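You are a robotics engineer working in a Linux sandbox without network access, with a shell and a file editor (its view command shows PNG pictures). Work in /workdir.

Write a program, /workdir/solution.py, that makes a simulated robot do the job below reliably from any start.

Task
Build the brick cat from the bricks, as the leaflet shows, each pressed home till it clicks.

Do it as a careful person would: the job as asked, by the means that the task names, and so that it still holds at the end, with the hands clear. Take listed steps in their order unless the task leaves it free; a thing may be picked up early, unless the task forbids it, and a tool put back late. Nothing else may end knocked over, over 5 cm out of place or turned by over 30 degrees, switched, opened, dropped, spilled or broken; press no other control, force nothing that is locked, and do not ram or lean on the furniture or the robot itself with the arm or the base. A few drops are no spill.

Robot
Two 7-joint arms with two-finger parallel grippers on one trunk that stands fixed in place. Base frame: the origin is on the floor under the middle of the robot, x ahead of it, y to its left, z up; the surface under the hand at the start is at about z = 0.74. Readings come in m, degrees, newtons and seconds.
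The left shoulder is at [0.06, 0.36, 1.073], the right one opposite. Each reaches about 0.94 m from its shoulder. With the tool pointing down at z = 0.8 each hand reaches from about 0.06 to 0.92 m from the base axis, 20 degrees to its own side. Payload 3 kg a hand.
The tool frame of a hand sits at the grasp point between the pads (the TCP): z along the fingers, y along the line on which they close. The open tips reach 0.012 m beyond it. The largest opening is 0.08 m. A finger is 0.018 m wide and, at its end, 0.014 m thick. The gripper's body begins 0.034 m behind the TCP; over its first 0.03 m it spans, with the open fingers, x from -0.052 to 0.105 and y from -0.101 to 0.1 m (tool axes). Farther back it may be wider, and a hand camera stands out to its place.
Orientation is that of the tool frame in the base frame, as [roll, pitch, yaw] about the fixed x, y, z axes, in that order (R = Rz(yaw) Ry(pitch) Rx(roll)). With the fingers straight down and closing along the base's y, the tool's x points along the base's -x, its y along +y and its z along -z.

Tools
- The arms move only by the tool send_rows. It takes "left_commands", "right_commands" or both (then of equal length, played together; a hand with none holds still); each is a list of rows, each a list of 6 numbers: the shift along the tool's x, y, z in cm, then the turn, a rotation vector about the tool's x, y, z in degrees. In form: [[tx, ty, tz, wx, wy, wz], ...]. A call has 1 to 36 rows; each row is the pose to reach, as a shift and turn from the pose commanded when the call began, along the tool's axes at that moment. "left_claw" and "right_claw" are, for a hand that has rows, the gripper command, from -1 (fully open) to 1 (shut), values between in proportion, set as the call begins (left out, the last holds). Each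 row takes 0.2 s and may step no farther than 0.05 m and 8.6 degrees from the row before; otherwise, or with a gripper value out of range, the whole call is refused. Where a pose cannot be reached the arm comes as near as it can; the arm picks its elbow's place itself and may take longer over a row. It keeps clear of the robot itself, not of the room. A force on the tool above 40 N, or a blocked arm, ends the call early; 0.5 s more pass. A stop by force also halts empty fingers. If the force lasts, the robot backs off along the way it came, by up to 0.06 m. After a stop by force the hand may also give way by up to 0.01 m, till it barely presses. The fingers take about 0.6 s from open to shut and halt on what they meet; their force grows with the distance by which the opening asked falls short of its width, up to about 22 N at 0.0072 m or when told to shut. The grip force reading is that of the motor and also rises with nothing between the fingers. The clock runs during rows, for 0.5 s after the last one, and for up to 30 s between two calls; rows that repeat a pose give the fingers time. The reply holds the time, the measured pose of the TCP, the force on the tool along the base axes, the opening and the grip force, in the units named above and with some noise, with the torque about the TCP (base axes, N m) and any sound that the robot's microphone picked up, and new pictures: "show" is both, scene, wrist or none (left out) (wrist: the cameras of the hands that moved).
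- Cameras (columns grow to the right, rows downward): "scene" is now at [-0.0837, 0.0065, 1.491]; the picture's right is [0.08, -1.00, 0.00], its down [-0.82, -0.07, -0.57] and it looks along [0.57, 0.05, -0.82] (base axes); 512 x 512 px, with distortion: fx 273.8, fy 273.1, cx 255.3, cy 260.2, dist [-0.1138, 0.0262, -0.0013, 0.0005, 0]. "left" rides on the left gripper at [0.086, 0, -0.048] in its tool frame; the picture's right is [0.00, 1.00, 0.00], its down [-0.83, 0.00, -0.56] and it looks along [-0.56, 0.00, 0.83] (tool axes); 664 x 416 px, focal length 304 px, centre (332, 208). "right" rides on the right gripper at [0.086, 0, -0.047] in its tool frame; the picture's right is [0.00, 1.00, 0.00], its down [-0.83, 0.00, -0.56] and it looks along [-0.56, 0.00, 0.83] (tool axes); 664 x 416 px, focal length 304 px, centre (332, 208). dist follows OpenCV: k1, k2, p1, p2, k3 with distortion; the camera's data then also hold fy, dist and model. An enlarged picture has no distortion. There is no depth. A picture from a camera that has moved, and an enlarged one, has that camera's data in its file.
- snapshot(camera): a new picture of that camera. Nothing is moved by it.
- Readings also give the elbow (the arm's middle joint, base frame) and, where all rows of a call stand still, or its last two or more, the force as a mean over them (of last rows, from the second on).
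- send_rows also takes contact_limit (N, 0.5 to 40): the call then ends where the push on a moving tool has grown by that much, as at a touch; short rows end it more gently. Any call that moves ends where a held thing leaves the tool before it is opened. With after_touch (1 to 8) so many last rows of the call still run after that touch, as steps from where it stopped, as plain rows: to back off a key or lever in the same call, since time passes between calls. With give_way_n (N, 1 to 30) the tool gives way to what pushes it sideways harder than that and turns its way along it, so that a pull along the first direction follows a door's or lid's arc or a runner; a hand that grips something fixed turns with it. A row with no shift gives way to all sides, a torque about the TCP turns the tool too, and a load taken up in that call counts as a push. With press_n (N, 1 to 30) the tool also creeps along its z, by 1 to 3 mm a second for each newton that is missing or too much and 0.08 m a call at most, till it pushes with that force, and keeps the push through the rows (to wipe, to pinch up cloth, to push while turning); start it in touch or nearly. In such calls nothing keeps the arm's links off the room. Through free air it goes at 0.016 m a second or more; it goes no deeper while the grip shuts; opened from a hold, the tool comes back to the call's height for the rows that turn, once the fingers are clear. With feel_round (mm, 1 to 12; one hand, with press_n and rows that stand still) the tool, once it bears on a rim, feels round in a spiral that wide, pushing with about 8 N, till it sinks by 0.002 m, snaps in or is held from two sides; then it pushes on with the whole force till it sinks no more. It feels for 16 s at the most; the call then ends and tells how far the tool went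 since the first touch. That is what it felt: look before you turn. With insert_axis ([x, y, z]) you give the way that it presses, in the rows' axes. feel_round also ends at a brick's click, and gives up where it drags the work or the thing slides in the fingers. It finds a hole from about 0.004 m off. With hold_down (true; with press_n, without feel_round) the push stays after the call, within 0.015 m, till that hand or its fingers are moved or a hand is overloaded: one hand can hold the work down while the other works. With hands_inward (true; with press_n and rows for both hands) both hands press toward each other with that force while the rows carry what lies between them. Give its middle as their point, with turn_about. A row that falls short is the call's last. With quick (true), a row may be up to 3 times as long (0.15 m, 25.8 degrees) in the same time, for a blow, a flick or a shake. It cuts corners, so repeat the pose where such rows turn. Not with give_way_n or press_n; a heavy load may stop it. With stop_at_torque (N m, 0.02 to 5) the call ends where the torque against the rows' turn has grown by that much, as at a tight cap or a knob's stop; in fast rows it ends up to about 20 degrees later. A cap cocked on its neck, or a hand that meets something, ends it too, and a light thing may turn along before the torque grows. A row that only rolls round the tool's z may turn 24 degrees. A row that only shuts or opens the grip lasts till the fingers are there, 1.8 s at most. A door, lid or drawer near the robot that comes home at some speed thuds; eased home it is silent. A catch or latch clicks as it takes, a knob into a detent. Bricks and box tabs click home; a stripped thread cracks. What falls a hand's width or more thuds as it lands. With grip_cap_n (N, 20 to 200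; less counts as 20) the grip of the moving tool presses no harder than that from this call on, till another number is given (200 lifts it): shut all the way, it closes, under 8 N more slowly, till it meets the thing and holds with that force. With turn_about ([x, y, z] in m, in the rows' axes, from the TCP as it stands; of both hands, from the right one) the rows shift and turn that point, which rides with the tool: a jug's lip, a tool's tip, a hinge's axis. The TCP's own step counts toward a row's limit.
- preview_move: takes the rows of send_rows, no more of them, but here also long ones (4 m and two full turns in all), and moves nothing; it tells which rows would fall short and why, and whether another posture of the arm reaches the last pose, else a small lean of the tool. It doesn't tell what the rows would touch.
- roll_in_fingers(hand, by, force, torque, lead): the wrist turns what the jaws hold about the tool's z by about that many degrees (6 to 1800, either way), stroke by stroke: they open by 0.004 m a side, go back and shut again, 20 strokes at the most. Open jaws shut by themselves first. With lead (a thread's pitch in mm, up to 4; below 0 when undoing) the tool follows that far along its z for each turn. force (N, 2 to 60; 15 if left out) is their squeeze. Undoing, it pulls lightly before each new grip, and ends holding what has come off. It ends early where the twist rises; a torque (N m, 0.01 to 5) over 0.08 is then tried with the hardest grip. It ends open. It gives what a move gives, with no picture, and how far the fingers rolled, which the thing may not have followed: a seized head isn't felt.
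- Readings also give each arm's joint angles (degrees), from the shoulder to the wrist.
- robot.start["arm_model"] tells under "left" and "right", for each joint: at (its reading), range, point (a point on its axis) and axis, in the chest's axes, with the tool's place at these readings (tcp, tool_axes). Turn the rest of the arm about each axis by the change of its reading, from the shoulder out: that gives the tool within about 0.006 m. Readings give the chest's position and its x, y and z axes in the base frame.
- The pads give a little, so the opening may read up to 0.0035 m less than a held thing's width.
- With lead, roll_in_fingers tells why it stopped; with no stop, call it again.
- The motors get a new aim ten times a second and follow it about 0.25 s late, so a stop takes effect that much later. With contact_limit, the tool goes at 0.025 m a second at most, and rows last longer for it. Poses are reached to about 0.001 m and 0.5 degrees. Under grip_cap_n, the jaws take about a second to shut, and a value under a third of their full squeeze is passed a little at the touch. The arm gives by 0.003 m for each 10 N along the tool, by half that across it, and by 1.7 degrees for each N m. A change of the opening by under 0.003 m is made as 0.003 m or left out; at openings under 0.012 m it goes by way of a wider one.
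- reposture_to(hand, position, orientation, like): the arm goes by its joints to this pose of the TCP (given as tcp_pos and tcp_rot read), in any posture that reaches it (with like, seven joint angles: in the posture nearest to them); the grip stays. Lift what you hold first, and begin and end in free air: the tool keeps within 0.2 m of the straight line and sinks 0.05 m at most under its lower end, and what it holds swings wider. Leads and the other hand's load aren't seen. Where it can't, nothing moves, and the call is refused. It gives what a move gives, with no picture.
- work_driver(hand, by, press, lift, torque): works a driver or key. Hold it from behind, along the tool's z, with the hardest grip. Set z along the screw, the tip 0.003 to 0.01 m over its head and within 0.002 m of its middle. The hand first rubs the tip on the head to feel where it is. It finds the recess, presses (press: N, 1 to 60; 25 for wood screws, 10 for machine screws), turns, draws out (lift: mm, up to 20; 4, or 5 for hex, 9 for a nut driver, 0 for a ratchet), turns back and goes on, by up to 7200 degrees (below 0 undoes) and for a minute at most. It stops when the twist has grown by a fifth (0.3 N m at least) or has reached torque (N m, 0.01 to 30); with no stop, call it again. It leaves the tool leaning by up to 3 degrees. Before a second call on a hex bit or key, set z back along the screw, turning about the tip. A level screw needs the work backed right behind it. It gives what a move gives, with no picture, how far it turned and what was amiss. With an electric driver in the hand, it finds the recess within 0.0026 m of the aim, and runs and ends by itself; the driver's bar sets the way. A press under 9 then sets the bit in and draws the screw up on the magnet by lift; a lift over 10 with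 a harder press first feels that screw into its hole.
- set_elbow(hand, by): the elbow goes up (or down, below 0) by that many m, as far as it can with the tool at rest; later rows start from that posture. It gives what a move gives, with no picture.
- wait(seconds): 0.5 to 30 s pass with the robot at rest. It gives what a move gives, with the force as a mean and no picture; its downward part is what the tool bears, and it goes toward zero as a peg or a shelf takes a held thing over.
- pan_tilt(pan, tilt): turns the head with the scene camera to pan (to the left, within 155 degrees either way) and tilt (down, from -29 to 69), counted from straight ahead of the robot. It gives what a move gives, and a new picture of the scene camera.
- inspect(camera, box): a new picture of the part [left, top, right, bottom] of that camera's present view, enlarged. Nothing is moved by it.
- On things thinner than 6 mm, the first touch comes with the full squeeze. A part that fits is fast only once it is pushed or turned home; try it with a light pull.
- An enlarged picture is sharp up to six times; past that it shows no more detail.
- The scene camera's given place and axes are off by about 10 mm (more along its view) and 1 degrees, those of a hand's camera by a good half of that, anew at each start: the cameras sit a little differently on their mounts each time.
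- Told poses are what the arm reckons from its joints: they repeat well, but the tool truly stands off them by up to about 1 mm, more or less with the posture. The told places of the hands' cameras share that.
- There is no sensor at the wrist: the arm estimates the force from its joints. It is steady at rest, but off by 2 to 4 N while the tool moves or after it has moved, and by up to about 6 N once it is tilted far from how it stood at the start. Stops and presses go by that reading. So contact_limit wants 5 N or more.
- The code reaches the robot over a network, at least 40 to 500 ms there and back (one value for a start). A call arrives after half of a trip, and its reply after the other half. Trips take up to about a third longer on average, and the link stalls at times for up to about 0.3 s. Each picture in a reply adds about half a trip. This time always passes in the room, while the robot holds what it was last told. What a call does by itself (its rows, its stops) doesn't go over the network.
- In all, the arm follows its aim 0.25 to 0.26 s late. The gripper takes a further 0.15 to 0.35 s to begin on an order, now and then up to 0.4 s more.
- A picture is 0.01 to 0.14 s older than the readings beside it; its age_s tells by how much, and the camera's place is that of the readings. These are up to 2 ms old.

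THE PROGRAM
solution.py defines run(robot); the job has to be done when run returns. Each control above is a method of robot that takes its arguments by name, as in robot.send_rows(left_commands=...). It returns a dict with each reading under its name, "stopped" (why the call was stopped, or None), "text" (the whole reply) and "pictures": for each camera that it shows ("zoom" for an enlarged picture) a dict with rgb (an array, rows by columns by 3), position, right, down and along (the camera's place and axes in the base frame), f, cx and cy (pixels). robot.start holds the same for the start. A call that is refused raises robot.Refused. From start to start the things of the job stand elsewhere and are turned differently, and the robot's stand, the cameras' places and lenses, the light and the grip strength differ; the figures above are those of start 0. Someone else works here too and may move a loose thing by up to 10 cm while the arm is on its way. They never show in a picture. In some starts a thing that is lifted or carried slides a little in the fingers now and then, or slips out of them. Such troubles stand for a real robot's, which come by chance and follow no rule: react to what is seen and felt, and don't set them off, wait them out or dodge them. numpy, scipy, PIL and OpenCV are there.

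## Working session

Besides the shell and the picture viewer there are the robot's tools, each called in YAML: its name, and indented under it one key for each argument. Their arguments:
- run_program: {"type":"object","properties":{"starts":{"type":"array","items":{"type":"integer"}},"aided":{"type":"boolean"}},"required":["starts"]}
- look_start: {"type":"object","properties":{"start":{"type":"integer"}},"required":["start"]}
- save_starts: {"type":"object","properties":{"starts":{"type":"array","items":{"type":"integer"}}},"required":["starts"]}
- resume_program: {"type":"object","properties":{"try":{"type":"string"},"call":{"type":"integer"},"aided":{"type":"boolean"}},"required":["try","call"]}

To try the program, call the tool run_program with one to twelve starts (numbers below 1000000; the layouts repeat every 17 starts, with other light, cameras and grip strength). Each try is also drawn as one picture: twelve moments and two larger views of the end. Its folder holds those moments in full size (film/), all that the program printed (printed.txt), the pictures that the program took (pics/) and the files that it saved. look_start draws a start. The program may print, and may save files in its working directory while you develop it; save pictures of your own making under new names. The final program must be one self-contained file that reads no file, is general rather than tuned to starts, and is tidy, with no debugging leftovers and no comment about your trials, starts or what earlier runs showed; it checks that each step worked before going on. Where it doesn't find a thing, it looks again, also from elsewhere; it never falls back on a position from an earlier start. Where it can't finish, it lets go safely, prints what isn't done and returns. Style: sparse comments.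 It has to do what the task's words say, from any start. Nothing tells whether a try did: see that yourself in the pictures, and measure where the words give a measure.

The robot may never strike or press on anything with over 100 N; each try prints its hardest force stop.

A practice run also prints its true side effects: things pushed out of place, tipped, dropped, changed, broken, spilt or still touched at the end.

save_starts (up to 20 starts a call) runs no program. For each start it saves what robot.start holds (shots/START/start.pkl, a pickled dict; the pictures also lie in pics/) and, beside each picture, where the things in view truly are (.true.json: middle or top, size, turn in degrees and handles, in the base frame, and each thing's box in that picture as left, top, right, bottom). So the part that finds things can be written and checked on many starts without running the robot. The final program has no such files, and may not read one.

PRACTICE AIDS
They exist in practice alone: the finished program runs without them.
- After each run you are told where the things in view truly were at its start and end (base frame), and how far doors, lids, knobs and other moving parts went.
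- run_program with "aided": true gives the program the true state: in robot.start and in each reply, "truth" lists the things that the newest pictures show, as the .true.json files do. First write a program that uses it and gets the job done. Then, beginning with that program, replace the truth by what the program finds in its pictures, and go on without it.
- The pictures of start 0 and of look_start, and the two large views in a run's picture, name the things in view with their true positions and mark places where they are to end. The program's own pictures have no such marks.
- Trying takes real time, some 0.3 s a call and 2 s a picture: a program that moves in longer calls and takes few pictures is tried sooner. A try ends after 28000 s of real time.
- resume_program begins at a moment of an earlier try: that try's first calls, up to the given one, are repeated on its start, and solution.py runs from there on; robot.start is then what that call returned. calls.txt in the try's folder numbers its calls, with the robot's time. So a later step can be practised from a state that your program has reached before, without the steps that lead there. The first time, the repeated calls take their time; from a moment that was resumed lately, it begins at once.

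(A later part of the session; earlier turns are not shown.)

```bash
cd /workdir && cat src/d_find.py
```

```text
# ---------------------------------------------------------------- finding things

WORK_AREA = ((0.45, 1.02), (-0.5, 0.55))
NOSE_HEADING = -90


@dataclass(eq=False)
class Piece:
    shape: Shape
    pose: np.ndarray
    score: float = 0.0
    weight: float = 0.0
    tone: float = 0.0
    slot: int | None = None

    @property
    def place(self):
        return self.pose[:3, 3]

    @property
    def upright(self):
        return self.pose[2, 2] > 0.995

    def matches(self, other):
        gap = inverse(self.pose) @ other.pose
        return self.shape.mould == other.shape.mould and norm(gap[:3, 3]) < 4 * MM and gap[2, 2] > 0.98 and \
            abs(wrap(yaw_of(gap), self.shape.period)) < 8

    def overlaps(self, other, by=2 * MM):
        return any(a.shape.hull.distance(apply(inverse(a.pose) @ b.pose, b.shape.inner)).min() < -by
                   for a, b in ((self, other), (other, self)))


def colour_masks(view):
    red, green, blue = cv2.GaussianBlur(view.rgb, (0, 0), 1.2).transpose(2, 0, 1)
    total = red + green + blue + 18
    warmth, tint = (red - blue) / total, (green - (red + blue) / 2) / total
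    masks = {"green": tint > 0.11,
             "red": (warmth > 0.17) & (-tint > 0.32 * warmth),
             "orange": (warmth > 0.15) & (-tint <= 0.32 * warmth) & (tint < 0.08),
             "pink": (tint < -0.012) & (warmth <= 0.22) & (-tint > 0.45 * warmth) & (warmth > -0.03) & (total > 150)}
    masks["white"] = ~np.any(list(masks.values()), axis=0) & (warmth > -0.045)
    masks["brown"] = (masks["orange"] & (warmth < 0.5)) | (masks["white"] & (total < 120))
    return masks


def silhouette(view, corners, grow=0):
    mask = np.zeros(view.rgb.shape[:2], np.uint8)
    outline = cv2.convexHull(np.clip(view.project(corners), -3000, 3000).round().astype(np.int32))
    cv2.fillConvexPoly(mask, outline, 1)
    cv2.polylines(mask, [outline], True, int(grow > 0), 2 * int(grow) + 2)
    return mask > 0


def brownness(view, shape, pose):
    """Above zero for a brown part, below for a white one. Glare may whiten a top, so the darker pixels decide."""
    corners = apply(pose, shape.solid.corners)
    inside = silhouette(view, corners)
    if inside.sum() < 10:
        return 0.0
    around = silhouette(view, corners, 0.6 * np.sqrt(inside.sum())) & ~silhouette(view, corners, 2)
    pixels = view.smooth[inside]
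    warmth = np.percentile((pixels[:, 0] - pixels[:, 2]) / (pixels.sum(axis=1) + 18), 85)
    return warmth - 0.09 - 0.17 * np.percentile(pixels.mean(axis=1), 25) / (np.median(view.smooth[around]) + 1)


def has_colour(view, shape, pose):
    inside = silhouette(view, apply(pose, shape.hull.corners))
    if inside.sum() < 20 or view.colours[shape.colour][inside].mean() < 0.25:
        return False
    return shape.colour not in ("white", "brown") or (brownness(view, shape, pose) > 0) == (shape.colour == "brown")


def alone(shape):
    return [(shape, np.eye(4))]


def search(view, body, pose, blockers, stages, deep=0):
    """The best match near the pose. Stages are (mm, step, degrees, step); deep is how far off the camera may be."""
    for far, step, turn, turn_step in stages:
        moves = spread_of((far, step), (far, step), (min(deep, 3 * far), 3 * step), (turn, turn_step))
        ray = pose[:3, 3] - view.camera[:3, 3]
        moves[:, :2] += moves[:, 2:3] * ray[:2] / ray[2]
        poses = slid(pose, moves)
        pose = poses[Sighting(view, body, pose, blockers).scores(poses, 0.7 * step, 200).argmax()]
    return pose


def settle(view, body, pose, blockers=(), stages=((3, 1, 6, 2),)):
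    """Finds a body that stands on the table near the pose. Returns its pose, score and number of edge points."""
    pose = search(view, body, pose, blockers, stages)
    sight, back = Sighting(view, body, pose, blockers), inverse(view.camera)
    x, _ = fit([sight], lambda x: [back @ slid(pose, x[None])[0]], (3, 3, 0.3, 5), (0.8, 0.5, 0.3, 0.3))
    found = slid(pose, x[None])[0]
    return shifted(found, -x[2] * MM * UP), sight.score(found), len(sight.points)


def refine(views, body, pose, blockers, sigmas):
    """Fits all six ways in which a body may be off. Returns its pose and score."""
    sights = [Sighting(view, body, pose, blockers) for view in views]
    backs = [inverse(view.camera) @ pose for view in views]
    x, _ = fit(sights, lambda x: [back @ nudge(x) for back in backs], sigmas)
    return pose @ nudge(x), max(sight.score(pose @ nudge(x)) for sight in sights)


# A held part sits as it was taken, has slid down, or has swung round: a handicap and search stages for each.
SEATINGS = [(0.0, [((1.2, 0.4), (1.2, 0.4), (0, 1))]),
            (0.1, [((1, 0.5), (10, 0.5), (0, 1))]),
            (0.25, [((9, 1), (9, 1), (24, 3)), ((1.2, 0.4), (1.2, 0.4), (3, 1))])]


def find_held(views, piece):
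    """The pose of a held part in the tool frame, and its score."""
    tool, body, across = views[0].tool, alone(piece.shape), np.abs(piece.pose[1, :3])
    found = []
    for handicap, stages in SEATINGS:
        pose = tool @ piece.pose
        for ranges in stages:
            moves = np.array([nudge((x, 0, z, 0, pitch, 0)) for x, z, pitch in spread_of(*ranges)])
            poses = tool @ moves @ inverse(tool) @ pose
            pose = poses[sum(Sighting(view, body, pose).scores(poses, 0.7 * ranges[0][1], 150) for view in views).argmax()]
        for _ in range(2):
            pose, score = refine(views, body, pose, (), np.r_[2 - 1.7 * across, 0.03 + 2 * across * (len(stages) > 1)])
        found.append((inverse(tool) @ pose, score - handicap))
        if score > 0.57:
            break
    return max(found, key=lambda result: result[1])


def in_full_view(view, piece, blockers):
    """Whether the piece's top and a strip round it are to be seen."""
    half = piece.shape.size[:2] / 2 + 6 * MM
    rim = apply(piece.pose, [(i * half[0], j * half[1], z) for i in (-1, 0, 1) for j in (-1, 0, 1)
                             for z in (0, max(piece.shape.top, 12 * MM))])
    return view.inside(view.project(rim)).all() and not view.hidden(rim, ()).any() and \
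        not view.hidden(rim[1::2], blockers).any()


def stud_map(view, z, region, step):
    """How much each point of a level grid looks like the top of a stud."""
    xs, ys = (np.arange(low, high, step) for low, high in region)
    grid = np.stack([*np.meshgrid(xs, ys, indexing="ij"), np.full((len(xs), len(ys)), z)], axis=-1)
    pixels, back = view.project(grid), inverse(view.camera)
    at = np.clip(pixels, 0, view.size - 1).astype(int)
    spread = 0.35 * step * view.focal / max(view.camera[2, 3] - z, 0.05) / 1.2
    busy = cv2.blur(np.abs(view.edge_map(spread)), (7, 7))
    worth = view.inside(pixels) & (busy[at[..., 1], at[..., 0]] > 0.12)
    ring = BROWN_SLOPE.points[:, 2] > BRICK + MM
    points = (BROWN_SLOPE.points[ring] - (*BROWN_SLOPE.studs[0], BROWN_SLOPE.top))
    local = apply(back, grid[worth][:, None] + points).astype(np.float32)
    normals = view.normals(local, (BROWN_SLOPE.ways[ring] @ back[:3, :3].T).astype(np.float32))
    out = np.zeros(grid.shape[:2], np.float32)
    out[worth] = view.support(local, normals, spread).mean(axis=1)
    return out


def peaks(image, size, least, most):
    tops = np.argwhere((image >= cv2.dilate(image, np.ones((size, size)))) & (image > least))
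    return tops[np.argsort(-image[tuple(tops.T)])[:most]]


def stud_guesses(view, shapes, table, region, step=1.25 * MM):
    """Poses at which a shape's pattern of studs fits the picture."""
    maps = {top: cv2.dilate(stud_map(view, table + top, region, step), np.ones((2, 2)))
            for top in {shape.top for shape in shapes}}
    corner = np.array([region[0][0], region[1][0]])
    for shape in shapes:
        studs = maps[shape.top]
        spots = np.argwhere(studs > 0.12)
        if not len(spots):
            continue
        padded = np.pad(studs, 110)
        yaws = np.arange(0, min(shape.period, 180), min(12, 0.12 / norm(shape.size[:2] / 2)))
        best, best_yaw = np.zeros_like(studs), np.zeros_like(studs)
        for yaw in yaws if len(shape.studs) > 1 else [0]:
            offsets = shape.studs - shape.studs.mean(axis=0)
            offsets = np.rint(offsets @ rotation((0, 0, yaw))[:2, :2].T / step).astype(int)
            total = sum(padded[110 + i:110 + i + studs.shape[0], 110 + j:110 + j + studs.shape[1]] for i, j in offsets)
            best_yaw[total > best], best = yaw, np.maximum(best, total)
        colour = cv2.blur(view.colours[shape.colour].astype(np.float32), (15, 15))
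        tops = peaks(best / len(shape.studs), 9, 0.15, 400)
        places = np.c_[corner + (tops - 0.5) * step, np.full(len(tops), table + shape.height)]
        at = np.clip(view.project(places), 0, view.size - 1).astype(int)
        for top, place in itertools.compress(zip(tops, places), colour[at[:, 1], at[:, 0]] > 0.03):
            turns = np.arange(0, 360, 6) if shape.sloped else best_yaw[tuple(top)] + np.array([0, -5, 5, -10, 10])
            yield shape, [flat(*place[:2], table, yaw) @ flat(*-shape.studs.mean(axis=0), 0) for yaw in turns]


def colour_patches(view, colour, z, areas):
    """Rough poses of the patches of a colour at height z whose size in square mm lies within the limits."""
    mask = cv2.morphologyEx(view.colours[colour].astype(np.uint8), cv2.MORPH_OPEN, np.ones((3, 3)))
    mask = cv2.morphologyEx(mask, cv2.MORPH_CLOSE, np.ones((5, 5)))
    for outline in cv2.findContours(mask, cv2.RETR_EXTERNAL, cv2.CHAIN_APPROX_SIMPLE)[0]:
        middle, sides, yaw = cv2.minAreaRect((view.on_level(outline[:, 0], z)[:, :2] / MM).astype(np.float32))
        if areas[0] < sides[0] * sides[1] < areas[1]:
            yield flat(*np.array(middle) * MM, z, yaw + 90 * (sides[0] < sides[1]))


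def on_same_studs(piece, shapes):
    """The other readings of a piece's studs: other parts, or the same one a row further."""
    for shape, turn in itertools.product(shapes, (0, 90, 180, 270)):
        if shape.top == piece.shape.top and len(shape.studs) and turn < shape.period:
            studs = shape.studs @ rotation((0, 0, turn))[:2, :2].T
            shifts, shared = np.unique((piece.shape.studs[:, None] - studs).reshape(-1, 2).round(5) + 0.0,
                                       axis=0, return_counts=True)
            for shift in shifts[shared >= 0.66 * min(len(studs), len(piece.shape.studs))]:
                yield shape, piece.pose @ flat(*shift, 0, turn)


def find_pieces(view, shapes, table, region, known=(), likely=()):
    """All parts of these shapes that stand upright on the table. Known things are (shape, pose)."""
    def is_free(pose):
        inside = all(low < value < high for value, (low, high) in zip(pose[:3, 3], region))
        return inside and not view.hidden(apply(pose, [(0, 0, 5 * MM), (0, 0, 15 * MM)]), known).all()

    def tried(guesses):
        for shape, pose, stages in guesses:
            pose, score, count = settle(view, alone(shape), pose, known, stages)
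            piece = Piece(shape, pose, score, (score - 0.22) * count)
            if score > 0.3 and count > 0.3 * len(shape.points) and not any(piece.overlaps(Piece(*thing)) for thing in known):
                if has_colour(view, shape, pose) or (score > 0.55 and shape is RED_PLATE):
                    yield piece

    rough = [piece for piece in likely if is_free(piece.pose)]
    for shape, poses in stud_guesses(view, [shape for shape in shapes if len(shape.studs)], table, region):
        if is_free(poses[0]):
            sights = [Sighting(view, alone(shape), pose, known) for pose in poses[::10]]
            scores = np.concatenate([sight.scores(poses[10 * i:10 * i + 10], 0.8) for i, sight in enumerate(sights)])
            if scores.max() > 0.15:
                rough.append(Piece(shape, poses[scores.argmax()], scores.max()))
    rough.sort(key=lambda piece: -piece.score)
    guesses = [(shape, piece.pose, ((2, 1, 6, 3),)) for shape in shapes
               for piece in [piece for piece in rough if piece.shape is shape][:12]]
    if PINK_TILE in shapes:
        patches = [shifted(pose, -PLATE * UP) for pose in colour_patches(view, "pink", table + PLATE, (100, 3000))]
        guesses += [(PINK_TILE, pose @ flat(0, 0, 0, turn), ((8, 2, 30, 6), (2, 1, 6, 3)))
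                    for pose in patches if is_free(pose) for turn in (0, 60, 120)]
    found = sift(tried(guesses))
    others = [(shape, pose, ()) for piece in found if piece.upright for shape, pose in on_same_studs(piece, shapes)
              if Sighting(view, alone(shape), pose, known).scores([pose], 0.4)[0] > 0.5 * piece.score]
    others += [(PINK_TILE, piece.pose @ nudge((0, 0, PLATE / MM, 180, 0, 0)), ()) for piece in found if piece.shape is PINK_TILE]
    return sift(found + list(tried(others)))


def sift(pieces):
    """Of pieces that take up the same room, keeps the one with the most evidence."""
    kept = []
    for piece in sorted(pieces, key=lambda piece: -piece.weight):
        if not any(piece.overlaps(other) for other in kept):
            kept.append(piece)
    return kept


def unexplained_places(views, shape, known, table, step=5 * MM):
    """Where the views agree on the shape's colour although nothing known is there, likeliest first."""
    axes = [np.arange(low, high, step) for low, high in (*WORK_AREA, (table + 3 * MM, table + 0.14))]
    grid = np.stack(np.meshgrid(*axes, indexing="ij"), axis=-1).astype(np.float32)
    votes = []
    for view in views:
        marks = np.where(view.colours[shape.colour], 1, -1).astype(np.int8)
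        for other, at in known:
            if other.colour in (None, shape.colour):
                marks[silhouette(view, apply(at, other.hull.corners), 2) & (marks > 0)] = 0
        _, patch, boxes, _ = cv2.connectedComponentsWithStats((marks > 0).astype(np.uint8))
        largest = 2 * norm(shape.size) * view.focal / max(view.camera[2, 3] - table - 0.06, 0.05)
        marks[(marks > 0) & (boxes[patch, 2:4].max(axis=-1) > largest)] = 0
        pixels = view.project(grid)
        at = np.clip(pixels, 0, view.size - 1).astype(int)
        votes.append(marks[at[..., 1], at[..., 0]] * view.inside(pixels))
    open_ = sum(vote > 0 for vote in votes) > 1
    total = np.zeros(open_.shape, np.float32)
    for view, vote in zip(views, votes):
        total[open_] += np.where(vote[open_] < 0, -1.5, vote[open_]) * ~view.hidden(grid[open_], known)
    total = np.maximum(total - 1, 0)
    for _ in range(3):
        peak = grid[np.unravel_index(gaussian_filter(total, 1.5).argmax(), total.shape)]
        near = np.linalg.norm(grid - peak, axis=-1) < 0.5 * norm(shape.size) + step
        if total[near].sum() > 0:
            yield np.average(grid[near], axis=0, weights=total[near])
        total[near] = 0


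def can_rest(piece, fixtures, loose, table):
    """Whether a part can lie like this: not inside the cat, and flat on the table or else touching something."""
    shape, pose = piece.shape, piece.pose
    if Room(table, fixtures).gap(shape, pose) < -5 * MM or any(piece.overlaps(Piece(*thing)) for thing in fixtures):
        return False
    lies_flat = (shape.hull.planes[:, :3] @ pose[2, :3]).min() < -0.985
    on_table = apply(pose, shape.hull.corners)[:, 2].min() < table + 4 * MM
    return (lies_flat and on_table) or Room(table, fixtures + loose).gap(shape, pose) < 6 * MM


def find_fallen(views, shape, place, fixtures, loose, table):
    """The part whose middle is near the place, however it lies; or None."""
    body, known = alone(shape), fixtures + loose
    views = [view for view in views if view.inside(view.project(place), 30) and not view.hidden(place[None], known)[0]]
    views = sorted(views, key=lambda view: norm(view.camera[:3, 3] - place))[:5]

    def best_of(pose, shifts, turns, spread):
        middle = apply(pose, shape.middle)
        poses = np.repeat([frame(middle, rotation(turn)) @ shifted(pose, -middle) for turn in turns], len(shifts), axis=0)
        poses[:, :3, 3] += np.tile(shifts, (len(turns), 1))
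        poses[:, 2, 3] = np.maximum(poses[:, 2, 3], table - (poses[:, 2, :3] @ shape.hull.corners.T).min(axis=1))
        sights = [Sighting(view, body, pose) for view in views]
        weights = sum((sight.scores(poses, spread, 60) - 0.1) * len(sight.points) ** 0.5 for sight in sights)
        return weights.max(), poses[weights.argmax()]

    def polished(pose):
        _, pose = best_of(pose, MM * spread_of(*[(3, 1.5)] * 3), np.zeros((1, 3)), 1)
        _, pose = best_of(pose, MM * spread_of(*[(1.2, 1.2)] * 3), spread_of(*[(10, 5)] * 3), 0.8)
        for _ in range(2):
            pose, _ = refine(views, body, pose, known, (3, 3, 3, 6, 6, 6))
        sights = [Sighting(view, body, pose, known) for view in views]
        counts = np.array([len(sight.points) for sight in sights])
        score = counts @ [sight.scores([pose], 0.4)[0] for sight in sights] / (counts.sum() + 20)
        coloured = counts @ [has_colour(view, shape, pose) for view in views] > 0.6 * counts.sum()
        likely = coloured and can_rest(Piece(shape, pose), fixtures, loose, table)
        return Piece(shape, pose, score, (score - 0.2) * counts.sum() * likely)

    if len(views) < 2:
        return None
    faces = [face for face in shape.solid.planes[:, :3] if face[:2].min() > -0.5 or shape.sloped]
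    tilts = [(0, 0, 0), (22, 0, 0), (-22, 0, 0), (0, 22, 0), (0, -22, 0)]
    starts = [rotation((0, 0, yaw)) @ rotation(tilt) @ Rotation.align_vectors([-UP], [face])[0].as_matrix()
              for face, tilt, yaw in itertools.product(faces, tilts, range(0, 360, 12))]
    shifts = MM * (spread_of((9, 3), (9, 3), (6, 3)) - (0, 0, 3))
    rough = [best_of(frame(place - axes @ shape.middle, axes), shifts, np.zeros((1, 3)), 2) for axes in starts]
    found = [polished(pose) for _, pose in sorted(rough, key=lambda result: -result[0])[:30]]
    best = max(found, key=lambda piece: piece.weight)
    half = flat(0, 0, shape.height / 2)
    turns = [np.zeros(3), *(angle * axis for axis in np.eye(3) for angle in (90, 180, 270))]
    found += [polished(best.pose @ half @ frame(axes=rotation(turn)) @ inverse(half)) for turn in turns]
    best = max(found, key=lambda piece: piece.weight)
    if best.upright:
        best.pose = flat(*best.place[:2], best.place[2] if best.place[2] > table + 3 * MM else table, yaw_of(best.pose))
    best.tone = sum(brownness(view, shape, best.pose) for view in views)
    return best if best.weight > 0 and best.score > 0.38 else None


def find_base(view, body, table, blockers=(), deep=0, last=None):
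    """The pose of the base plate with what is built on it, wherever it lies in the view; or None."""
    patches = [pose @ flat(0, 0, -PLATE) for pose in colour_patches(view, "green", table + PLATE, (1500, 16000))
               if all(low < value < high for value, (low, high) in zip(pose[:3, 3], WORK_AREA))]
    best, most, heading = None, 0.0, NOSE_HEADING if last is None else yaw_of(last)
    for guess in [last] * (last is not None) + patches:
        pose = search(view, alone(BASE), guess, blockers, ((18, 2, 12, 3), (2, 0.7, 2, 0.7)), deep)
        for turn, cell in itertools.product((0, 90), spread_of((2, 1), (2, 1), (0, 1))):
            moved = pose @ flat(*cell * PITCH, turn + 180 * (abs(wrap(yaw_of(pose) + turn - heading)) > 90))
            sight = Sighting(view, body, moved, blockers)
            score = sight.scores([moved], 0.5)[0]
            if score > 0.33 and len(sight.points) > 300 and (weight := (score - 0.25) * len(sight.points)) > most:
                best, most = moved, weight
    return best


def find_leaflet(views, table):
    """The pose of the leaflet, which faces the robot from behind the bricks, and how well it fits."""
    pose = flat(0.94, 0, table, -90)
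    for far, wide, step, turn, turn_step in ((180, 280, 10, 36, 3), (12, 12, 3, 3, 1), (3, 3, 1, 1, 0.5)):
        poses = slid(pose, spread_of((far, step), (wide, step), (0, 1), (turn, turn_step)))
        scores = 0
        for view in views:
            sight = Sighting(view, alone(LEAFLET), pose)
            sight.points, sight.ways = LEAFLET.points, LEAFLET.ways
            sight.scale = view.focal * MM / norm(pose[:3, 3] - view.camera[:3, 3])
            scores = scores + sight.scores(poses, 0.6 * step, 130 if step > 5 else None) / len(views)
        pose = poses[scores.argmax()]
    return pose, float(scores.max())
```

```bash
cd /workdir && cat src/e_arm.py src/f_plan.py
```

```text
# ---------------------------------------------------------------- arms

class Trouble(Exception):
    """A step went otherwise than planned."""


ARM_SPAN, WRIST_OFFSET, WRIST_LENGTH, WRIST_TURN = 0.712, 0.088, 0.207, 156
FULL_OPENING = 0.08
LIGHT_PUSH = 3.2
HOME_JOINTS = [0, 10, 0, 115, 0, 55, 0]


class Arm:
    def __init__(self, robot, name):
        self.robot, self.name, self.side = robot, name, SIDE[name]
        self.shoulder = np.array(robot.start["chest position"]) + (0.06, 0.36 * self.side, 0)
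        self.home = frame((0.63, 0.42 * self.side, 0.99), tool_axes(0))
        self.clicks = 0
        self.read(robot.start)
        self.mount = inverse(self.tool) @ told_camera(robot.snapshot(camera=name)["pictures"][name])
        self.held = self.taken = self.lost_at = None
        self.width = 0.0
        self.tried = []

    def read(self, reply):
        axes = Rotation.from_euler("xyz", reply[f"{self.name}_tcp_rot"], degrees=True).as_matrix()
        self.tool = frame(reply[f"{self.name}_tcp_pos"], axes)
        self.opening = reply[f"{self.name}_opening"]
        self.wound = np.abs(reply[f"{self.name}_joint angles"])[[0, 2]].max() > 75
        self.force = np.array(reply[f"{self.name}_wrist_force"])
        return self.listen(reply)

    def listen(self, reply):
        """Counts the joints that have clicked, less those that have popped open again."""
        sounds = str(reply.get("heard", ""))
        self.clicks += sounds.count("click") - sounds.count("pop")
        return reply

    def bearing(self, place):
        return np.degrees(np.arctan2(*(place - self.shoulder)[1::-1]))

    def coordinates(self, pose):
        """Place, tilt and heading, the heading counted so that the wrist never winds past its stop."""
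        axis = np.cross(-UP, pose[:3, 2])
        tilt = axis * np.degrees(np.arctan2(norm(axis), -pose[2, 2])) / max(norm(axis), 1e-12)
        middle = self.bearing(pose[:3, 3]) - 45 * self.side
        heading = yaw_of(rotation(-tilt) @ pose[:3, :3] @ tool_axes(0))
        return np.r_[pose[:3, 3], tilt[:2], middle + wrap(heading - middle)]

    def between(self, start, end, step=0.04, turn=8.0):
        a, b = self.coordinates(start), self.coordinates(end)
        count = max(1, int(np.ceil(max(norm((b - a)[:3]) / step, norm((b - a)[3:]) / turn))))
        return [frame(c[:3], rotation((c[3], c[4], 0)) @ tool_axes(c[5])) for c in np.linspace(a, b, count + 1)[1:]]

    def twist(self, pose):
        """How far the wrist is turned from the middle of its range."""
        return self.coordinates(pose)[5] - self.bearing(pose[:3, 3]) + 45 * self.side

    def slack(self, pose):
        """How much farther the arm could stretch at this pose; below zero if the pose is out of reach."""
        if abs(self.twist(pose)) > WRIST_TURN:
            return -1.0
        shoulder = apply(inverse(pose), self.shoulder)
        return ARM_SPAN - np.hypot(norm(shoulder[:2]) - WRIST_OFFSET, shoulder[2] + WRIST_LENGTH)

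    def send(self, rows, opening=None, **options):
        if opening is not None:
            options[f"{self.name}_claw"] = float(np.clip(1 - 2 * opening / FULL_OPENING, -1, 1))
        rows = [[float(value) for value in row] for row in rows]
        reply = self.read(self.robot.send_rows(**{f"{self.name}_commands": rows}, **options))
        if self.held and self.opening < 0.6 * self.width:
            shape, self.held, self.lost_at = self.held.shape, None, self.tool[:3, 3]
            raise Trouble(f"the {shape.name} slipped out of the fingers")
        return reply

    def move(self, *way, step=0.04, hold=1, **options):
        """Goes through the poses in straight legs. Returns whether it was not stopped."""
        poses = [pose for leg in itertools.pairwise((self.tool, *way)) for pose in self.between(*leg, step)]
        for first in range(0, len(poses), 32):
            steps = inverse(self.tool) @ np.array(poses[first:first + 32])
            rows = [np.r_[100 * pose[:3, 3], turn_of(pose)] for pose in steps]
            if self.send(rows + rows[-1:] * hold, **options)["stopped"]:
                return False
        return True

    def go(self, *way, **options):
        if not self.move(*way, **options) or norm((self.tool - way[-1])[:3, 3]) > 6 * MM:
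            raise Trouble(f"the {self.name} hand was held up on its way")

    def unwind(self):
        """Brings a shoulder that has wound toward its stops back to the usual posture."""
        with contextlib.suppress(self.robot.Refused):
            self.read(self.robot.reposture_to(hand=self.name, position=self.home[:3, 3].tolist(),
                                              orientation=[180, 0, 180], like=HOME_JOINTS))

    def hover(self, pose):
        """Comes down to a pose close by, and once more if it lands too far aside."""
        for _ in range(2):
            stopped = not self.move(raised(pose, 3 * MM), pose, step=0.003, hold=2, contact_limit=6)
            if stopped or np.abs(self.tool - pose)[:2, 3].max() < 0.7 * MM:
                return

    def touch_down(self, lowest):
        """Sinks until it touches, and eases off: fingers that bear on the table would jam as they open."""
        self.move(lowest, step=0.8 * MM, contact_limit=5)
        self.move(raised(self.tool, 1.5 * MM))

    def push(self, force, slant=0.0, rows=np.zeros((8, 6))):
        """Presses down. The arm gives outward under load, so a hard push is slanted inward."""
        way = self.tool[:3, :3].T @ rotation((0, 0, self.bearing(self.tool[:3, 3]))) @ (-slant, 0, -1)
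        self.send(rows, press_n=force, insert_axis=(way / norm(way)).tolist())

    def feel(self, radius):
        """Slides round a circle, too lightly to drag what lies below."""
        angles = np.linspace(0, 2.25 * np.pi, round(14 * radius / MM))
        rows = np.zeros((len(angles) + 4, 6))
        rows[2:-2, :2] = 100 * radius * np.c_[np.cos(angles), np.sin(angles)]
        self.push(LIGHT_PUSH, rows=rows)

    def rock(self, force):
        """Tilts the held part a little each way while pressing, until it clicks."""
        before, last = self.clicks, np.zeros(2)
        for tilt in np.array([(0.6, 0), (-0.6, 0), (0, 1), (0, -1), (1.2, 0), (-1.2, 0), (0, 0)]):
            self.send([np.r_[0, 0, 0, tilt - last, 0]] * 4, press_n=force, turn_about=self.held.place.tolist())
            last = tilt
            if self.clicks > before:
                return

    def set_opening(self, opening):
        self.send(np.zeros((3, 6)), opening)

    def look(self):
        picture = self.listen(self.robot.snapshot(camera=self.name))["pictures"][self.name]
        return View(picture, self.tool, self.mount, self.opening)

    def zoom(self, view, points):
        """An enlarged picture of the part of the present view that shows these points."""
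        pixels = np.clip(view.project(points), 0, view.size)
        low, high = pixels.min(axis=0), pixels.max(axis=0)
        half = view.size * np.clip(((high - low) / view.size).max(), 0.17, 1) / 2
        middle = np.clip((low + high) / 2, half, view.size - half)
        reply = self.robot.inspect(camera=self.name, box=[round(edge) for edge in np.r_[middle - half, middle + half]])
        return View(self.listen(reply)["pictures"]["zoom"], self.tool, self.mount, self.opening)

    def facing(self, point, heading, lean, distance):
        """The tool pose that has the point in the middle of the picture."""
        axes = tool_axes(heading, lean)
        return frame(point - axes @ apply(self.mount, (0, 0, distance)), axes)


# ---------------------------------------------------------------- planning grips

GAPE, RELEASE, APPROACH = 10 * MM, 6 * MM, 85 * MM
MEETING_PLACE = (0.64, 0, 1.0)
LEANS = (-60, -52, -44, -34, -22, -10, 0, 10, 16, 21, 34, 46)


class Room:
    """What stands on the table, as points for a hand to keep clear of. Things are (shape, pose)."""

    def __init__(self, table, things):
        self.table = table
        self.points = np.vstack([np.zeros((0, 3))] + [apply(at, shape.skin) for shape, at in things])

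    def near(self, pose, radius):
        return apply(inverse(pose), self.points[((self.points[:, :2] - pose[:2, 3]) ** 2).sum(axis=1) < radius ** 2])

    def body_gap(self, tool):
        points = self.near(tool, 0.2)
        return min(tool[2, 3] - depth(HAND, tool[:3, :3]) - self.table, *(solid.distance(points).min(initial=1) for solid in HAND))

    def clearance(self, tool, opening, load=None):
        """The gap round the fingers and their load; the hand's body is given 5 mm more."""
        points = self.near(tool, 0.11)
        points = points[np.abs(points).max(axis=1) < 0.08]
        gaps = [solid.distance(points).min(initial=1) for solid in finger_solids(opening)]
        if load:
            gaps.append(load.shape.hull.distance(apply(inverse(load.pose), points)).min(initial=1))
        return min(self.body_gap(tool) - 5 * MM, *gaps)

    def gap(self, shape, pose):
        return shape.hull.distance(self.near(pose, 0.13)).min(initial=1)


@dataclass(eq=False)
class Grip:
    """The tool's pose in a part's frame before the fingers close, and once the part has turned to fit them."""
    tool: np.ndarray
    closed: np.ndarray
    width: float
    opening: float
    cost: float


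def make_grip(shape, heading, offset, tips, pitch=0, roll=0, twist=0):
    along, across = shape.size[:2][::-1 if heading % 180 else 1]
    opening = across + GAPE if not twist else (across + GAPE + 0.018 * np.sin(np.radians(abs(twist)))) / np.cos(np.radians(twist))
    axes = tool_axes(twist, pitch) @ rotation((roll, 0, 0))
    below = depth(finger_solids(min(opening, FULL_OPENING)), axes)
    place = (offset - 5 * MM * np.cos(np.radians(heading)) * shape.sloped, 0, tips + below)
    tool, closed = (flat(0, 0, 0, heading) @ frame(place, each) for each in (axes, tool_axes(0, pitch)))
    pads = apply(tool, [(0, side * across / 2, TIP) for side in (-1, 1)])[:, 2].max()
    if opening <= FULL_OPENING and abs(place[0]) <= along / 2 - 3 * MM - abs(twist) * 0.3 * MM and pads < 0.8 * shape.height:
        cost = abs(offset) / (4 * MM) + tips / (5 * MM) + across / 0.05 + 0.3 * abs(pitch) + 0.8 * abs(roll) + 0.3 * abs(twist)
        return Grip(tool, closed, across, opening, cost)


@functools.cache
def grips(shape, slanted=False):
    """The ways to hold a part, best first. Slanted ones reach farther but only serve to shift it."""
    headings = (0, 180) if shape.sloped else (0, 90, 180, 270)
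    tips = (1 * MM,) if shape.height < BRICK else (3 * MM,) if slanted else (3 * MM, 8 * MM)
    offsets = MM * (spread_of((48, 6 if shape.size[0] < 0.05 else 12)) if slanted else spread_of((8, 4)))[:, 0]
    slants = [(0, -8, 8, -15, 15, -22, -28), (0, -7, 7, -13, 13), (0, -20, 20, -42, 42)] * slanted
    made = (make_grip(shape, *choice) for choice in itertools.product(headings, offsets, tips, *slants))
    return sorted(filter(None, made), key=lambda grip: grip.cost)


def strain(arm, room, tool, opening):
    """How awkward a pose is for the arm: infinite if it is out of reach or the hand would touch something."""
    slack = arm.slack(tool)
    outward = tool[:3, 2] @ rotation((0, 0, arm.bearing(tool[:3, 3])))[:, 0]
    wrist = tool[2, 3] - WRIST_LENGTH * tool[2, 2] - WRIST_OFFSET * outward - room.table
    if slack < 0 or wrist < 0.1 or (gap := room.clearance(tool, opening)) < 1.2 * MM:
        return np.inf
    off_side = max(0, -arm.side * tool[1, 3]) / 0.05
    return 4 * max(0, 1 - slack / 0.025) + 6 * max(0, 1 - gap / (5 * MM)) + off_side


def strain_to_take(arm, room, tool, opening):
    """As strain, with the way to the pose; a grip that has come to nothing before counts as awkward."""
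    cost = strain(arm, room, tool, opening)
    if cost == np.inf or arm.slack(backed(tool, APPROACH)) < 0 or room.clearance(backed(tool, 0.04), opening) < 2 * MM:
        return np.inf
    return cost + 8 * sum(norm((tool - other)[:3, 3]) < 0.015 and norm(turn_of(inverse(tool) @ other)) < 20
                          for other in arm.tried)


@dataclass(eq=False)
class Plan:
    cost: float
    arm: Arm
    grip: Grip
    goal: np.ndarray


def plan_move(arms, piece, goals, room, slanted=False):
    """The best hand, grip and goal for taking a piece to one of the goals; or None."""
    best = Plan(np.inf, None, None, None)
    for grip, arm in itertools.product(grips(piece.shape, slanted), arms):
        if grip.cost >= best.cost:
            break
        pick = piece.pose @ grip.tool
        cost = grip.cost + strain_to_take(arm, room, pick, grip.opening)
        for goal in goals if cost < best.cost else ():
            put = goal @ grip.closed
            swing = abs(arm.coordinates(put)[5] - arm.coordinates(pick)[5]) / 120
            total = cost + swing + norm((put - pick)[:3, 3]) / 0.2 + strain(arm, room, put, grip.width + RELEASE)
            if total < best.cost:
                best = Plan(total, arm, grip, goal)
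    return best if best.arm else None


def depth(solids, axes):
    """How far below its origin a body reaches when it is turned to these axes."""
    return -min((solid.corners @ axes[2]).min() for solid in solids)


def squared(shape, held):
    """A part's pose in the tool frame once the jaws have centred it and turned it to lie flat against them."""
    across = held[:3, np.abs(held[1, :3]).argmax()]
    axes = Rotation.align_vectors([(0, np.sign(across[1]), 0)], [across])[0].as_matrix() @ held[:3, :3]
    return frame(apply(held, shape.middle) * (1, 0, 1) - axes @ shape.middle, axes)


def odd_grips(piece, table):
    """The ways to take a fallen part, across any of its axes that lies about level."""
    shape, middle = piece.shape, apply(piece.pose, piece.shape.middle)
    for axis, width in enumerate(np.r_[shape.size[:2], shape.top]):
        across, through = piece.pose[:3, axis], (width / 2 - MM) * np.eye(3)[axis]
        opening = np.ptp(shape.hull.corners @ piece.pose[:2, :3].T @ across[:2]) / norm(across[:2] + 1e-9) + 1.4 * GAPE
        if abs(across[2]) > 0.45 or opening > FULL_OPENING:
            continue
        faces = shape.middle + MM * np.insert(spread_of((48, 2), (48, 2)), axis, 0, axis=1)
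        body = shape.hull if axis == 2 else shape.solid
        faces = apply(piece.pose, faces[np.maximum(body.distance(faces + through), body.distance(faces - through)) < 0])
        heading = np.degrees(np.arctan2(across[1], across[0]))
        for turn, lean, along, rise in itertools.product((90, -90), LEANS[2:], range(-24, 25, 6), range(0, 25, 4)):
            axes = tool_axes(heading + turn, lean)
            place = middle + MM * along * rotation((0, 0, heading + turn))[:, 0]
            place[2] = max(place[2], table + MM + depth(finger_solids(opening), axes)) + rise * MM
            tool = frame(place, axes)
            pad = (np.abs(apply(inverse(tool), faces)[:, ::2] - (0, 2.5 * MM)) < 9 * MM).all(axis=1).sum()
            if pad >= 7 and Room(table, [(shape, piece.pose)]).body_gap(tool) > 5 * MM:
                cost = 40 / pad + abs(along) / 8 + abs(lean) / 40 + 6 * abs(across[2]) + 3 * (axis == 2)
                yield Grip(*[inverse(piece.pose) @ tool] * 2, width, opening, cost)


def best_release(load):
    """The lean and height of the tool from which its load best comes to rest upright, and how poor that is."""
    def release(lean):
        tool = tool_axes(0, lean)
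        axes = tool @ load.pose[:3, :3]
        touch = depth([load.shape.hull], axes) - tool[2] @ load.place
        height = max(touch, depth(HAND, tool) + 8 * MM, depth(finger_solids(FULL_OPENING), tool) + MM)
        # Set down gently, a part settles on the face below its middle; the farther it falls, the more chance decides.
        odds = np.abs(axes[2] / np.r_[load.shape.size[:2], load.shape.top]) ** (1 + 11 * np.exp((touch - height) / (4 * MM)))
        # A part too long for the jaws cannot be rolled from its side, but has to be stood on its end first.
        from_side = 1 if load.shape.size[0] + GAPE < FULL_OPENING else 2.25
        turns_left = odds @ (1.25, from_side, 2.25 * (axes[2, 2] < 0)) / odds.sum()
        return 20 * turns_left - 3 * axes[2, 2] + (height - touch) / (8 * MM) + abs(lean) / 40, lean, height

    return min(map(release, LEANS))


def plan_release(arm, load, places, room, start):
    """The tool pose at which to let go of a load that is not upright, or None."""
    _, lean, height = best_release(load)
    for place in places:
        tools = [frame((*place, room.table + height), tool_axes(heading, lean)) for heading in range(0, 360, 30)]
        costs = [strain(arm, room, tool, FULL_OPENING) + norm((arm.coordinates(tool) - arm.coordinates(start))[3:]) / 100
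                 for tool in tools]
        if min(costs) < 4:
            return tools[np.argmin(costs)]


def counter_grip(load, width, gap):
    """The other hand's best grip from the top on a part that one hand holds from below; or None."""
    if load.pose[2, 2] < 0.9:
        return None
    edges = [edge for solid in finger_solids(width) for edge in solid.edges()]
    hand = Room(-np.inf, [])
    hand.points = apply(inverse(load.pose), outline(edges, spacing=3 * MM)[0])
    return next((grip for grip in grips(load.shape) if hand.clearance(grip.tool, grip.width) > gap), None)


def meeting(giver, taker, grip):
    """The pose in the air at which the part suits both wrists best for passing it over."""
    def awkwardness(pose):
        tools = {giver: pose @ inverse(giver.held.pose), taker: pose @ grip.tool}
        return sum(arm.twist(tool) ** 2 + 1e4 * tool[2, 2] for arm, tool in tools.items())

    return min((frame(MEETING_PLACE, rotation((90 * giver.side, 0, 0)) @ rotation((0, 0, turn)))
                for turn in range(0, 360, 15)), key=awkwardness)


def plan_turn(arms, piece, places, room):
    """The best hand and grip for a fallen part, with the pose at which to let go unless it is handed over; or None."""
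    options = []
    for grip in odd_grips(piece, room.table):
        load = Piece(piece.shape, squared(piece.shape, inverse(grip.tool)))
        passed = counter_grip(load, grip.width, 5 * MM)
        options.append((grip.cost + (10 * (1 - load.pose[2, 2]) if passed else best_release(load)[0]), grip, load, passed))
    best = Plan(np.inf, None, None, None)
    for (least, grip, load, passed), arm in itertools.product(sorted(options, key=lambda option: option[0]), arms):
        pick = piece.pose @ grip.tool
        if least < best.cost and (cost := least + strain_to_take(arm, room, pick, grip.opening)) < best.cost:
            tool = None if passed else plan_release(arm, load, places, room, pick)
            if passed or tool is not None:
                best = Plan(cost, arm, grip, tool)
    return best if best.arm else None


def plan_drag(arms, piece, places, room):
    """The best hand, touch and final pose for sliding a part toward the places with shut fingers; or None."""
    skin = apply(piece.pose, piece.shape.skin)
    top = skin[skin[:, 2] > skin[:, 2].max() - 2 * MM]
    along = piece.pose[:3, 0] * np.ptp(top @ piece.pose[:3, 0]) / 2
    tips = np.vstack([solid.corners for solid in finger_solids(0)])
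    touches = []
    slants = itertools.product(range(0, 360, 20), (0, 21, -22, -44, -60), (0, 14, -14, 28, -28))
    for (heading, lean, roll), arm, share in itertools.product(slants, arms, (0, -0.7, 0.7)):
        axes = tool_axes(heading, lean) @ rotation((roll, 0, 0))
        tip = tips[tips @ axes[2] < (tips @ axes[2]).min() + 0.5 * MM].mean(axis=0)
        tool = frame(top.mean(axis=0) + share * along - axes @ tip, axes)
        if (cost := abs(lean) / 20 + abs(roll) / 8 + 2 * abs(share) + strain_to_take(arm, room, tool, 0)) < np.inf:
            touches.append((cost, arm, tool))
    least = min(room.gap(piece.shape, piece.pose) - MM, 3 * MM)
    ways = [0.05 * rotation((0, 0, heading))[:, 0] for heading in range(0, 360, 20)]
    for way in sorted(ways, key=lambda way: min(norm((piece.place + way)[:2] - place) for place in places))[:10]:
        steps = np.outer((0.15, 0.4, 0.7, 1), way)
        if all(room.gap(piece.shape, shifted(piece.pose, step)) > least for step in steps):
            for cost, arm, tool in sorted(touches, key=lambda touch: touch[0]):
                if all(strain(arm, room, shifted(tool, step), 0) < np.inf for step in steps):
                    return Plan(cost, arm, Grip(*[inverse(piece.pose) @ tool] * 2, 0, 0, 0), shifted(piece.pose, way))


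def turns_of(shape, pose):
    return [pose @ flat(0, 0, 0, turn) for turn in range(0, 360, shape.period)]
```

```bash
cd /workdir && cat src/g_table.py
```

```text
# ---------------------------------------------------------------- keeping track of the table

TABLE_HEIGHT = 0.74
# Lookouts are camera places with the tool's heading and lean; y and heading are mirrored for the right hand.
LOOKOUTS = [(0.59, 0.17, 1.0, 0, -14), (0.69, 0.2, 1.0, 0, -8), (0.66, 0.04, 0.96, 0, -8), (0.6, 0.33, 0.96, 0, -12),
            (0.72, 0.3, 0.94, 0, 0), (0.54, 0.06, 0.96, 0, -14), (0.68, 0.24, 0.98, -70, -10), (0.66, 0.06, 1.0, 60, -10)]
STANCES = [(0, -20), (70, 0), (-70, 0), (-135, -5), (135, -5), (0, 10)]
CALIBRATION_VIEWS = [(40, 0, 0.17), (-25, 20, 0.2), (-90, 0, 0.15), (-140, 0, 0.17)]


def fit_mount(cameras, plates, table, table_sigma):
    """The camera's offset from its told mount that makes all views of the plate agree."""
    rough = cameras[0] @ plates[0]

    def plate(x):
        return flat(*rough[:2, 3] + x[6:8] * MM, table + x[8] * MM, yaw_of(rough) + x[9])

    def misfits(x):
        gaps = [inverse(plate(x)) @ camera @ nudge(x[:6]) @ seen for camera, seen in zip(cameras, plates)]
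        return np.r_[np.ravel([np.r_[gap[:3, 3] / MM / 0.4, turn_of(gap) / 0.15] for gap in gaps]),
                     x[:3] / 10, x[3:6], x[8] / table_sigma]

    result = least_squares(misfits, np.zeros(10))
    return nudge(result.x[:6]), plate(result.x), np.abs(result.fun).max()


class Bench:
    """The table as far as it is known, and the arms' ways over it."""

    def __init__(self, robot):
        self.arms = [Arm(robot, name) for name in SIDE]
        self.table = TABLE_HEIGHT
        self.base = self.leaflet = None
        self.calibrated = False
        self.done = 0
        self.loose = []

    def cat(self, steps=None):
        return alone(BASE) + CAT[:self.done if steps is None else steps]

    def fixtures(self, base=None, steps=None):
        base = self.base if base is None else base
        built = [(shape, base @ at) for shape, at in self.cat(steps)] if base is not None else []
        return built + [(LEAFLET, self.leaflet)] * (self.leaflet is not None)

    def lying(self, but=None):
        return [(piece.shape, piece.pose) for piece in self.loose if piece is not but]

    def things(self, but=None):
        return [thing for slot, thing in enumerate(self.fixtures()) if not but or slot != but.slot] + self.lying(but)

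    def room(self, but=None):
        return Room(self.table, self.things(but))

    def travel(self, arm, goal, opening=None):
        """Takes a hand and its load to the goal by the lowest clear way; the other hand makes room first."""
        for other in self.arms:
            if other is not arm or arm.wound:
                self.go_home(other)
        self.cross(arm, goal, opening)

    def go_home(self, arm):
        if norm(arm.tool[:3, 3] - arm.home[:3, 3]) > 0.02:
            self.cross(arm, arm.home)
        if arm.wound:
            arm.unwind()

    def cross(self, arm, goal, opening=None):
        room, width = self.room(), max(opening or 0, arm.opening)
        ends = [arm.tool, goal]
        least = min(0, *map(arm.slack, ends)) - 3 * MM
        for rise, back in sorted(itertools.product(np.arange(0, 0.2, 0.015), (0, 0.06)), key=sum):
            height = min(max(end[2, 3] for end in ends), self.table + 0.2) + rise
            high = [raised(end, max(0, height - end[2, 3])) for end in ends]
            if back:
                high[1:1] = [shifted(end, (-back, 0, 0)) for end in high]
            poses = [high[0]] + [pose for leg in itertools.pairwise(high) for pose in arm.between(*leg, 0.015, 6)]
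            if all(arm.slack(pose) > least and room.clearance(pose, width, arm.held) > 8 * MM for pose in poses):
                way = [pose for last, pose in itertools.pairwise([arm.tool, *high, goal]) if not np.allclose(last, pose)]
                return arm.go(*way or [goal], step=0.03 if arm.held else 0.04, opening=opening)
        raise Trouble("there is no clear way for the hand")

    def lookouts(self, count=None):
        """Takes the hands to their lookouts in turn, the two main ones of each first."""
        turns = [(arm, lookout) for part in (LOOKOUTS[:2], LOOKOUTS[2:count]) for arm in self.arms for lookout in part]
        for arm, (x, y, z, heading, lean) in turns:
            pose = arm.facing(np.array([x, y * arm.side, z]), heading * arm.side, lean, 0)
            if arm.slack(pose) > 0 and self.room().clearance(pose, FULL_OPENING) > 0.015:
                self.travel(arm, pose, FULL_OPENING)
                yield arm, arm.look()

    def look_round(self, place):
        """Takes a hand to look at a place from each side that it can get to."""
        room, arms = self.room(), sorted(self.arms, key=lambda arm: -arm.side * place[1])
        for heading, lean in STANCES:
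            for arm, distance in itertools.product(arms, (0.18, 0.21, 0.24, 0.27, 0.3)):
                pose = arm.facing(place, heading, lean, distance)
                if arm.slack(pose) > 0.01 and room.clearance(pose, FULL_OPENING) > 0.045:
                    self.travel(arm, pose, FULL_OPENING)
                    yield arm, arm.look()
                    break

    def get_bearings(self):
        """Finds the leaflet and the base plate roughly, then measures how the cameras really sit."""
        views = []
        for arm in self.arms:
            self.travel(arm, arm.facing(np.array([0.55, 0.12 * arm.side, 1.04]), 0, 0, 0), FULL_OPENING)
            views.append(arm.look())
        self.leaflet = find_leaflet(views, self.table)[0]
        for view in itertools.chain(views, (view for _, view in self.lookouts())):
            if (pose := find_base(view, self.cat(), self.table, deep=18)) is not None:
                self.base = flat(*pose[:2, 3], self.table, yaw_of(pose))
                break
        else:
            raise Trouble("the base plate is not to be seen")
        for arm, table_sigma in zip(self.arms[::-1], (4, 1)):
            self.calibrate(arm, table_sigma)
        for arm, view in zip(self.arms, views):
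            view.camera = view.tool @ arm.mount
        self.leaflet = find_leaflet(views, self.table)[0]
        self.calibrated = True

    def calibrate(self, arm, table_sigma):
        for attempt in range(3):
            found = []
            for heading, lean, distance in CALIBRATION_VIEWS:
                for nearer in np.arange(0.01, 0.1, 0.015):
                    aim = self.base[:3, 3] - nearer * rotation((0, 0, arm.bearing(self.base[:3, 3])))[:, 0]
                    pose = arm.facing(aim, (heading + 10 * attempt) * arm.side, lean, distance)
                    if arm.slack(pose) > 15 * MM and self.room().clearance(pose, FULL_OPENING) > 0.025:
                        break
                else:
                    continue
                self.travel(arm, pose)
                view = arm.look()
                if (plate := find_base(view, self.cat(), self.table, deep=18, last=self.base)) is not None:
                    plate, score = refine([view], self.cat(), plate, (), (5, 5, 5, 2, 2, 2))
                    self.base = flat(*plate[:2, 3], self.table, yaw_of(plate))
                    found.append((score, view.camera, inverse(view.camera) @ plate))
            good = [pair for score, *pair in found if score > 0.65 * max(other[0] for other in found)]
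            if len(good) > 2:
                offset, plate, misfit = fit_mount(*zip(*good), self.table, table_sigma)
                if misfit < 4:
                    arm.mount, self.base, self.table = arm.mount @ offset, plate, plate[2, 3]
                    return
        raise Trouble(f"the {arm.name} camera's views of the base plate do not agree")

    def wanted(self):
        return [shape for shape, _ in CAT[self.done:]]

    def missing(self):
        return [shape for shape in set(self.wanted())
                if sum(piece.shape is shape for piece in self.loose) < self.wanted().count(shape)]

    def take_stock(self, arm, view, region=WORK_AREA):
        """Brings the list of loose parts up to date with a view; what is new is checked on an enlarged picture."""
        def is_new(piece):
            return not any(piece.matches(other) for other in self.loose)

        fixtures, shapes = self.fixtures(), [shape for shape in LOOSE_SHAPES if shape in self.wanted()]
        for piece in [piece for piece in self.loose if in_full_view(view, piece, fixtures)]:
            piece.pose, score, _ = settle(view, alone(piece.shape), piece.pose, self.things(piece))
            if score < 0.27:
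                self.loose.remove(piece)
            elif piece.shape in TWINS.values():
                piece.tone += brownness(view, piece.shape, piece.pose)
                piece.shape = TWINS[piece.tone > 0]
        for piece in find_pieces(view, shapes, self.table, region, fixtures, self.loose):
            if in_full_view(view, piece, fixtures) and is_new(piece):
                reach = piece.shape.size[:2].max() / 2 + 0.025
                close = arm.zoom(view, piece.place + spread_of((reach, reach), (reach, reach), (0, 1)) + 0.01 * UP)
                around = [(middle - reach, middle + reach) for middle in piece.place[:2]]
                for found in find_pieces(close, shapes, self.table, around, fixtures, [piece] + self.loose):
                    if found.overlaps(piece) and found.score > 0.45 and is_new(found):
                        found.tone = brownness(close, found.shape, found.pose)
                        self.loose = [other for other in self.loose if not other.overlaps(found)] + [found]

    def find_dropped(self, views):
        """Looks closely at what has the colour of a missing part, which may lie any way up or on the cat."""
        for shape in self.missing():
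            for place in unexplained_places(views, shape, self.things(), self.table):
                around = place + (0.5 * norm(shape.size) + 0.025) * spread_of(*[(1, 1)] * 3) / 1.4
                close = [arm.zoom(view, around) for arm, view in self.look_round(place)]
                if piece := find_fallen(close, shape, place, self.fixtures(), self.lying(), self.table):
                    self.loose = [other for other in self.loose if not other.overlaps(piece)] + [piece]
                    break

    def survey(self):
        """Looks over the table until every part that is still wanted has been seen, first where one was lost."""
        views = []
        for arm in self.arms:
            if arm.lost_at is not None:
                place, arm.lost_at = np.r_[arm.lost_at[:2], self.table + 0.02], None
                views += [view for _, view in self.look_round(place)]
                self.find_dropped(views)
        if self.missing():
            for arm, view in itertools.chain(self.lookouts(), self.look_round(self.base[:3, 3])):
                views.append(view)
                self.take_stock(arm, view)
                if not self.missing():
                    return
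            self.find_dropped(views)
```

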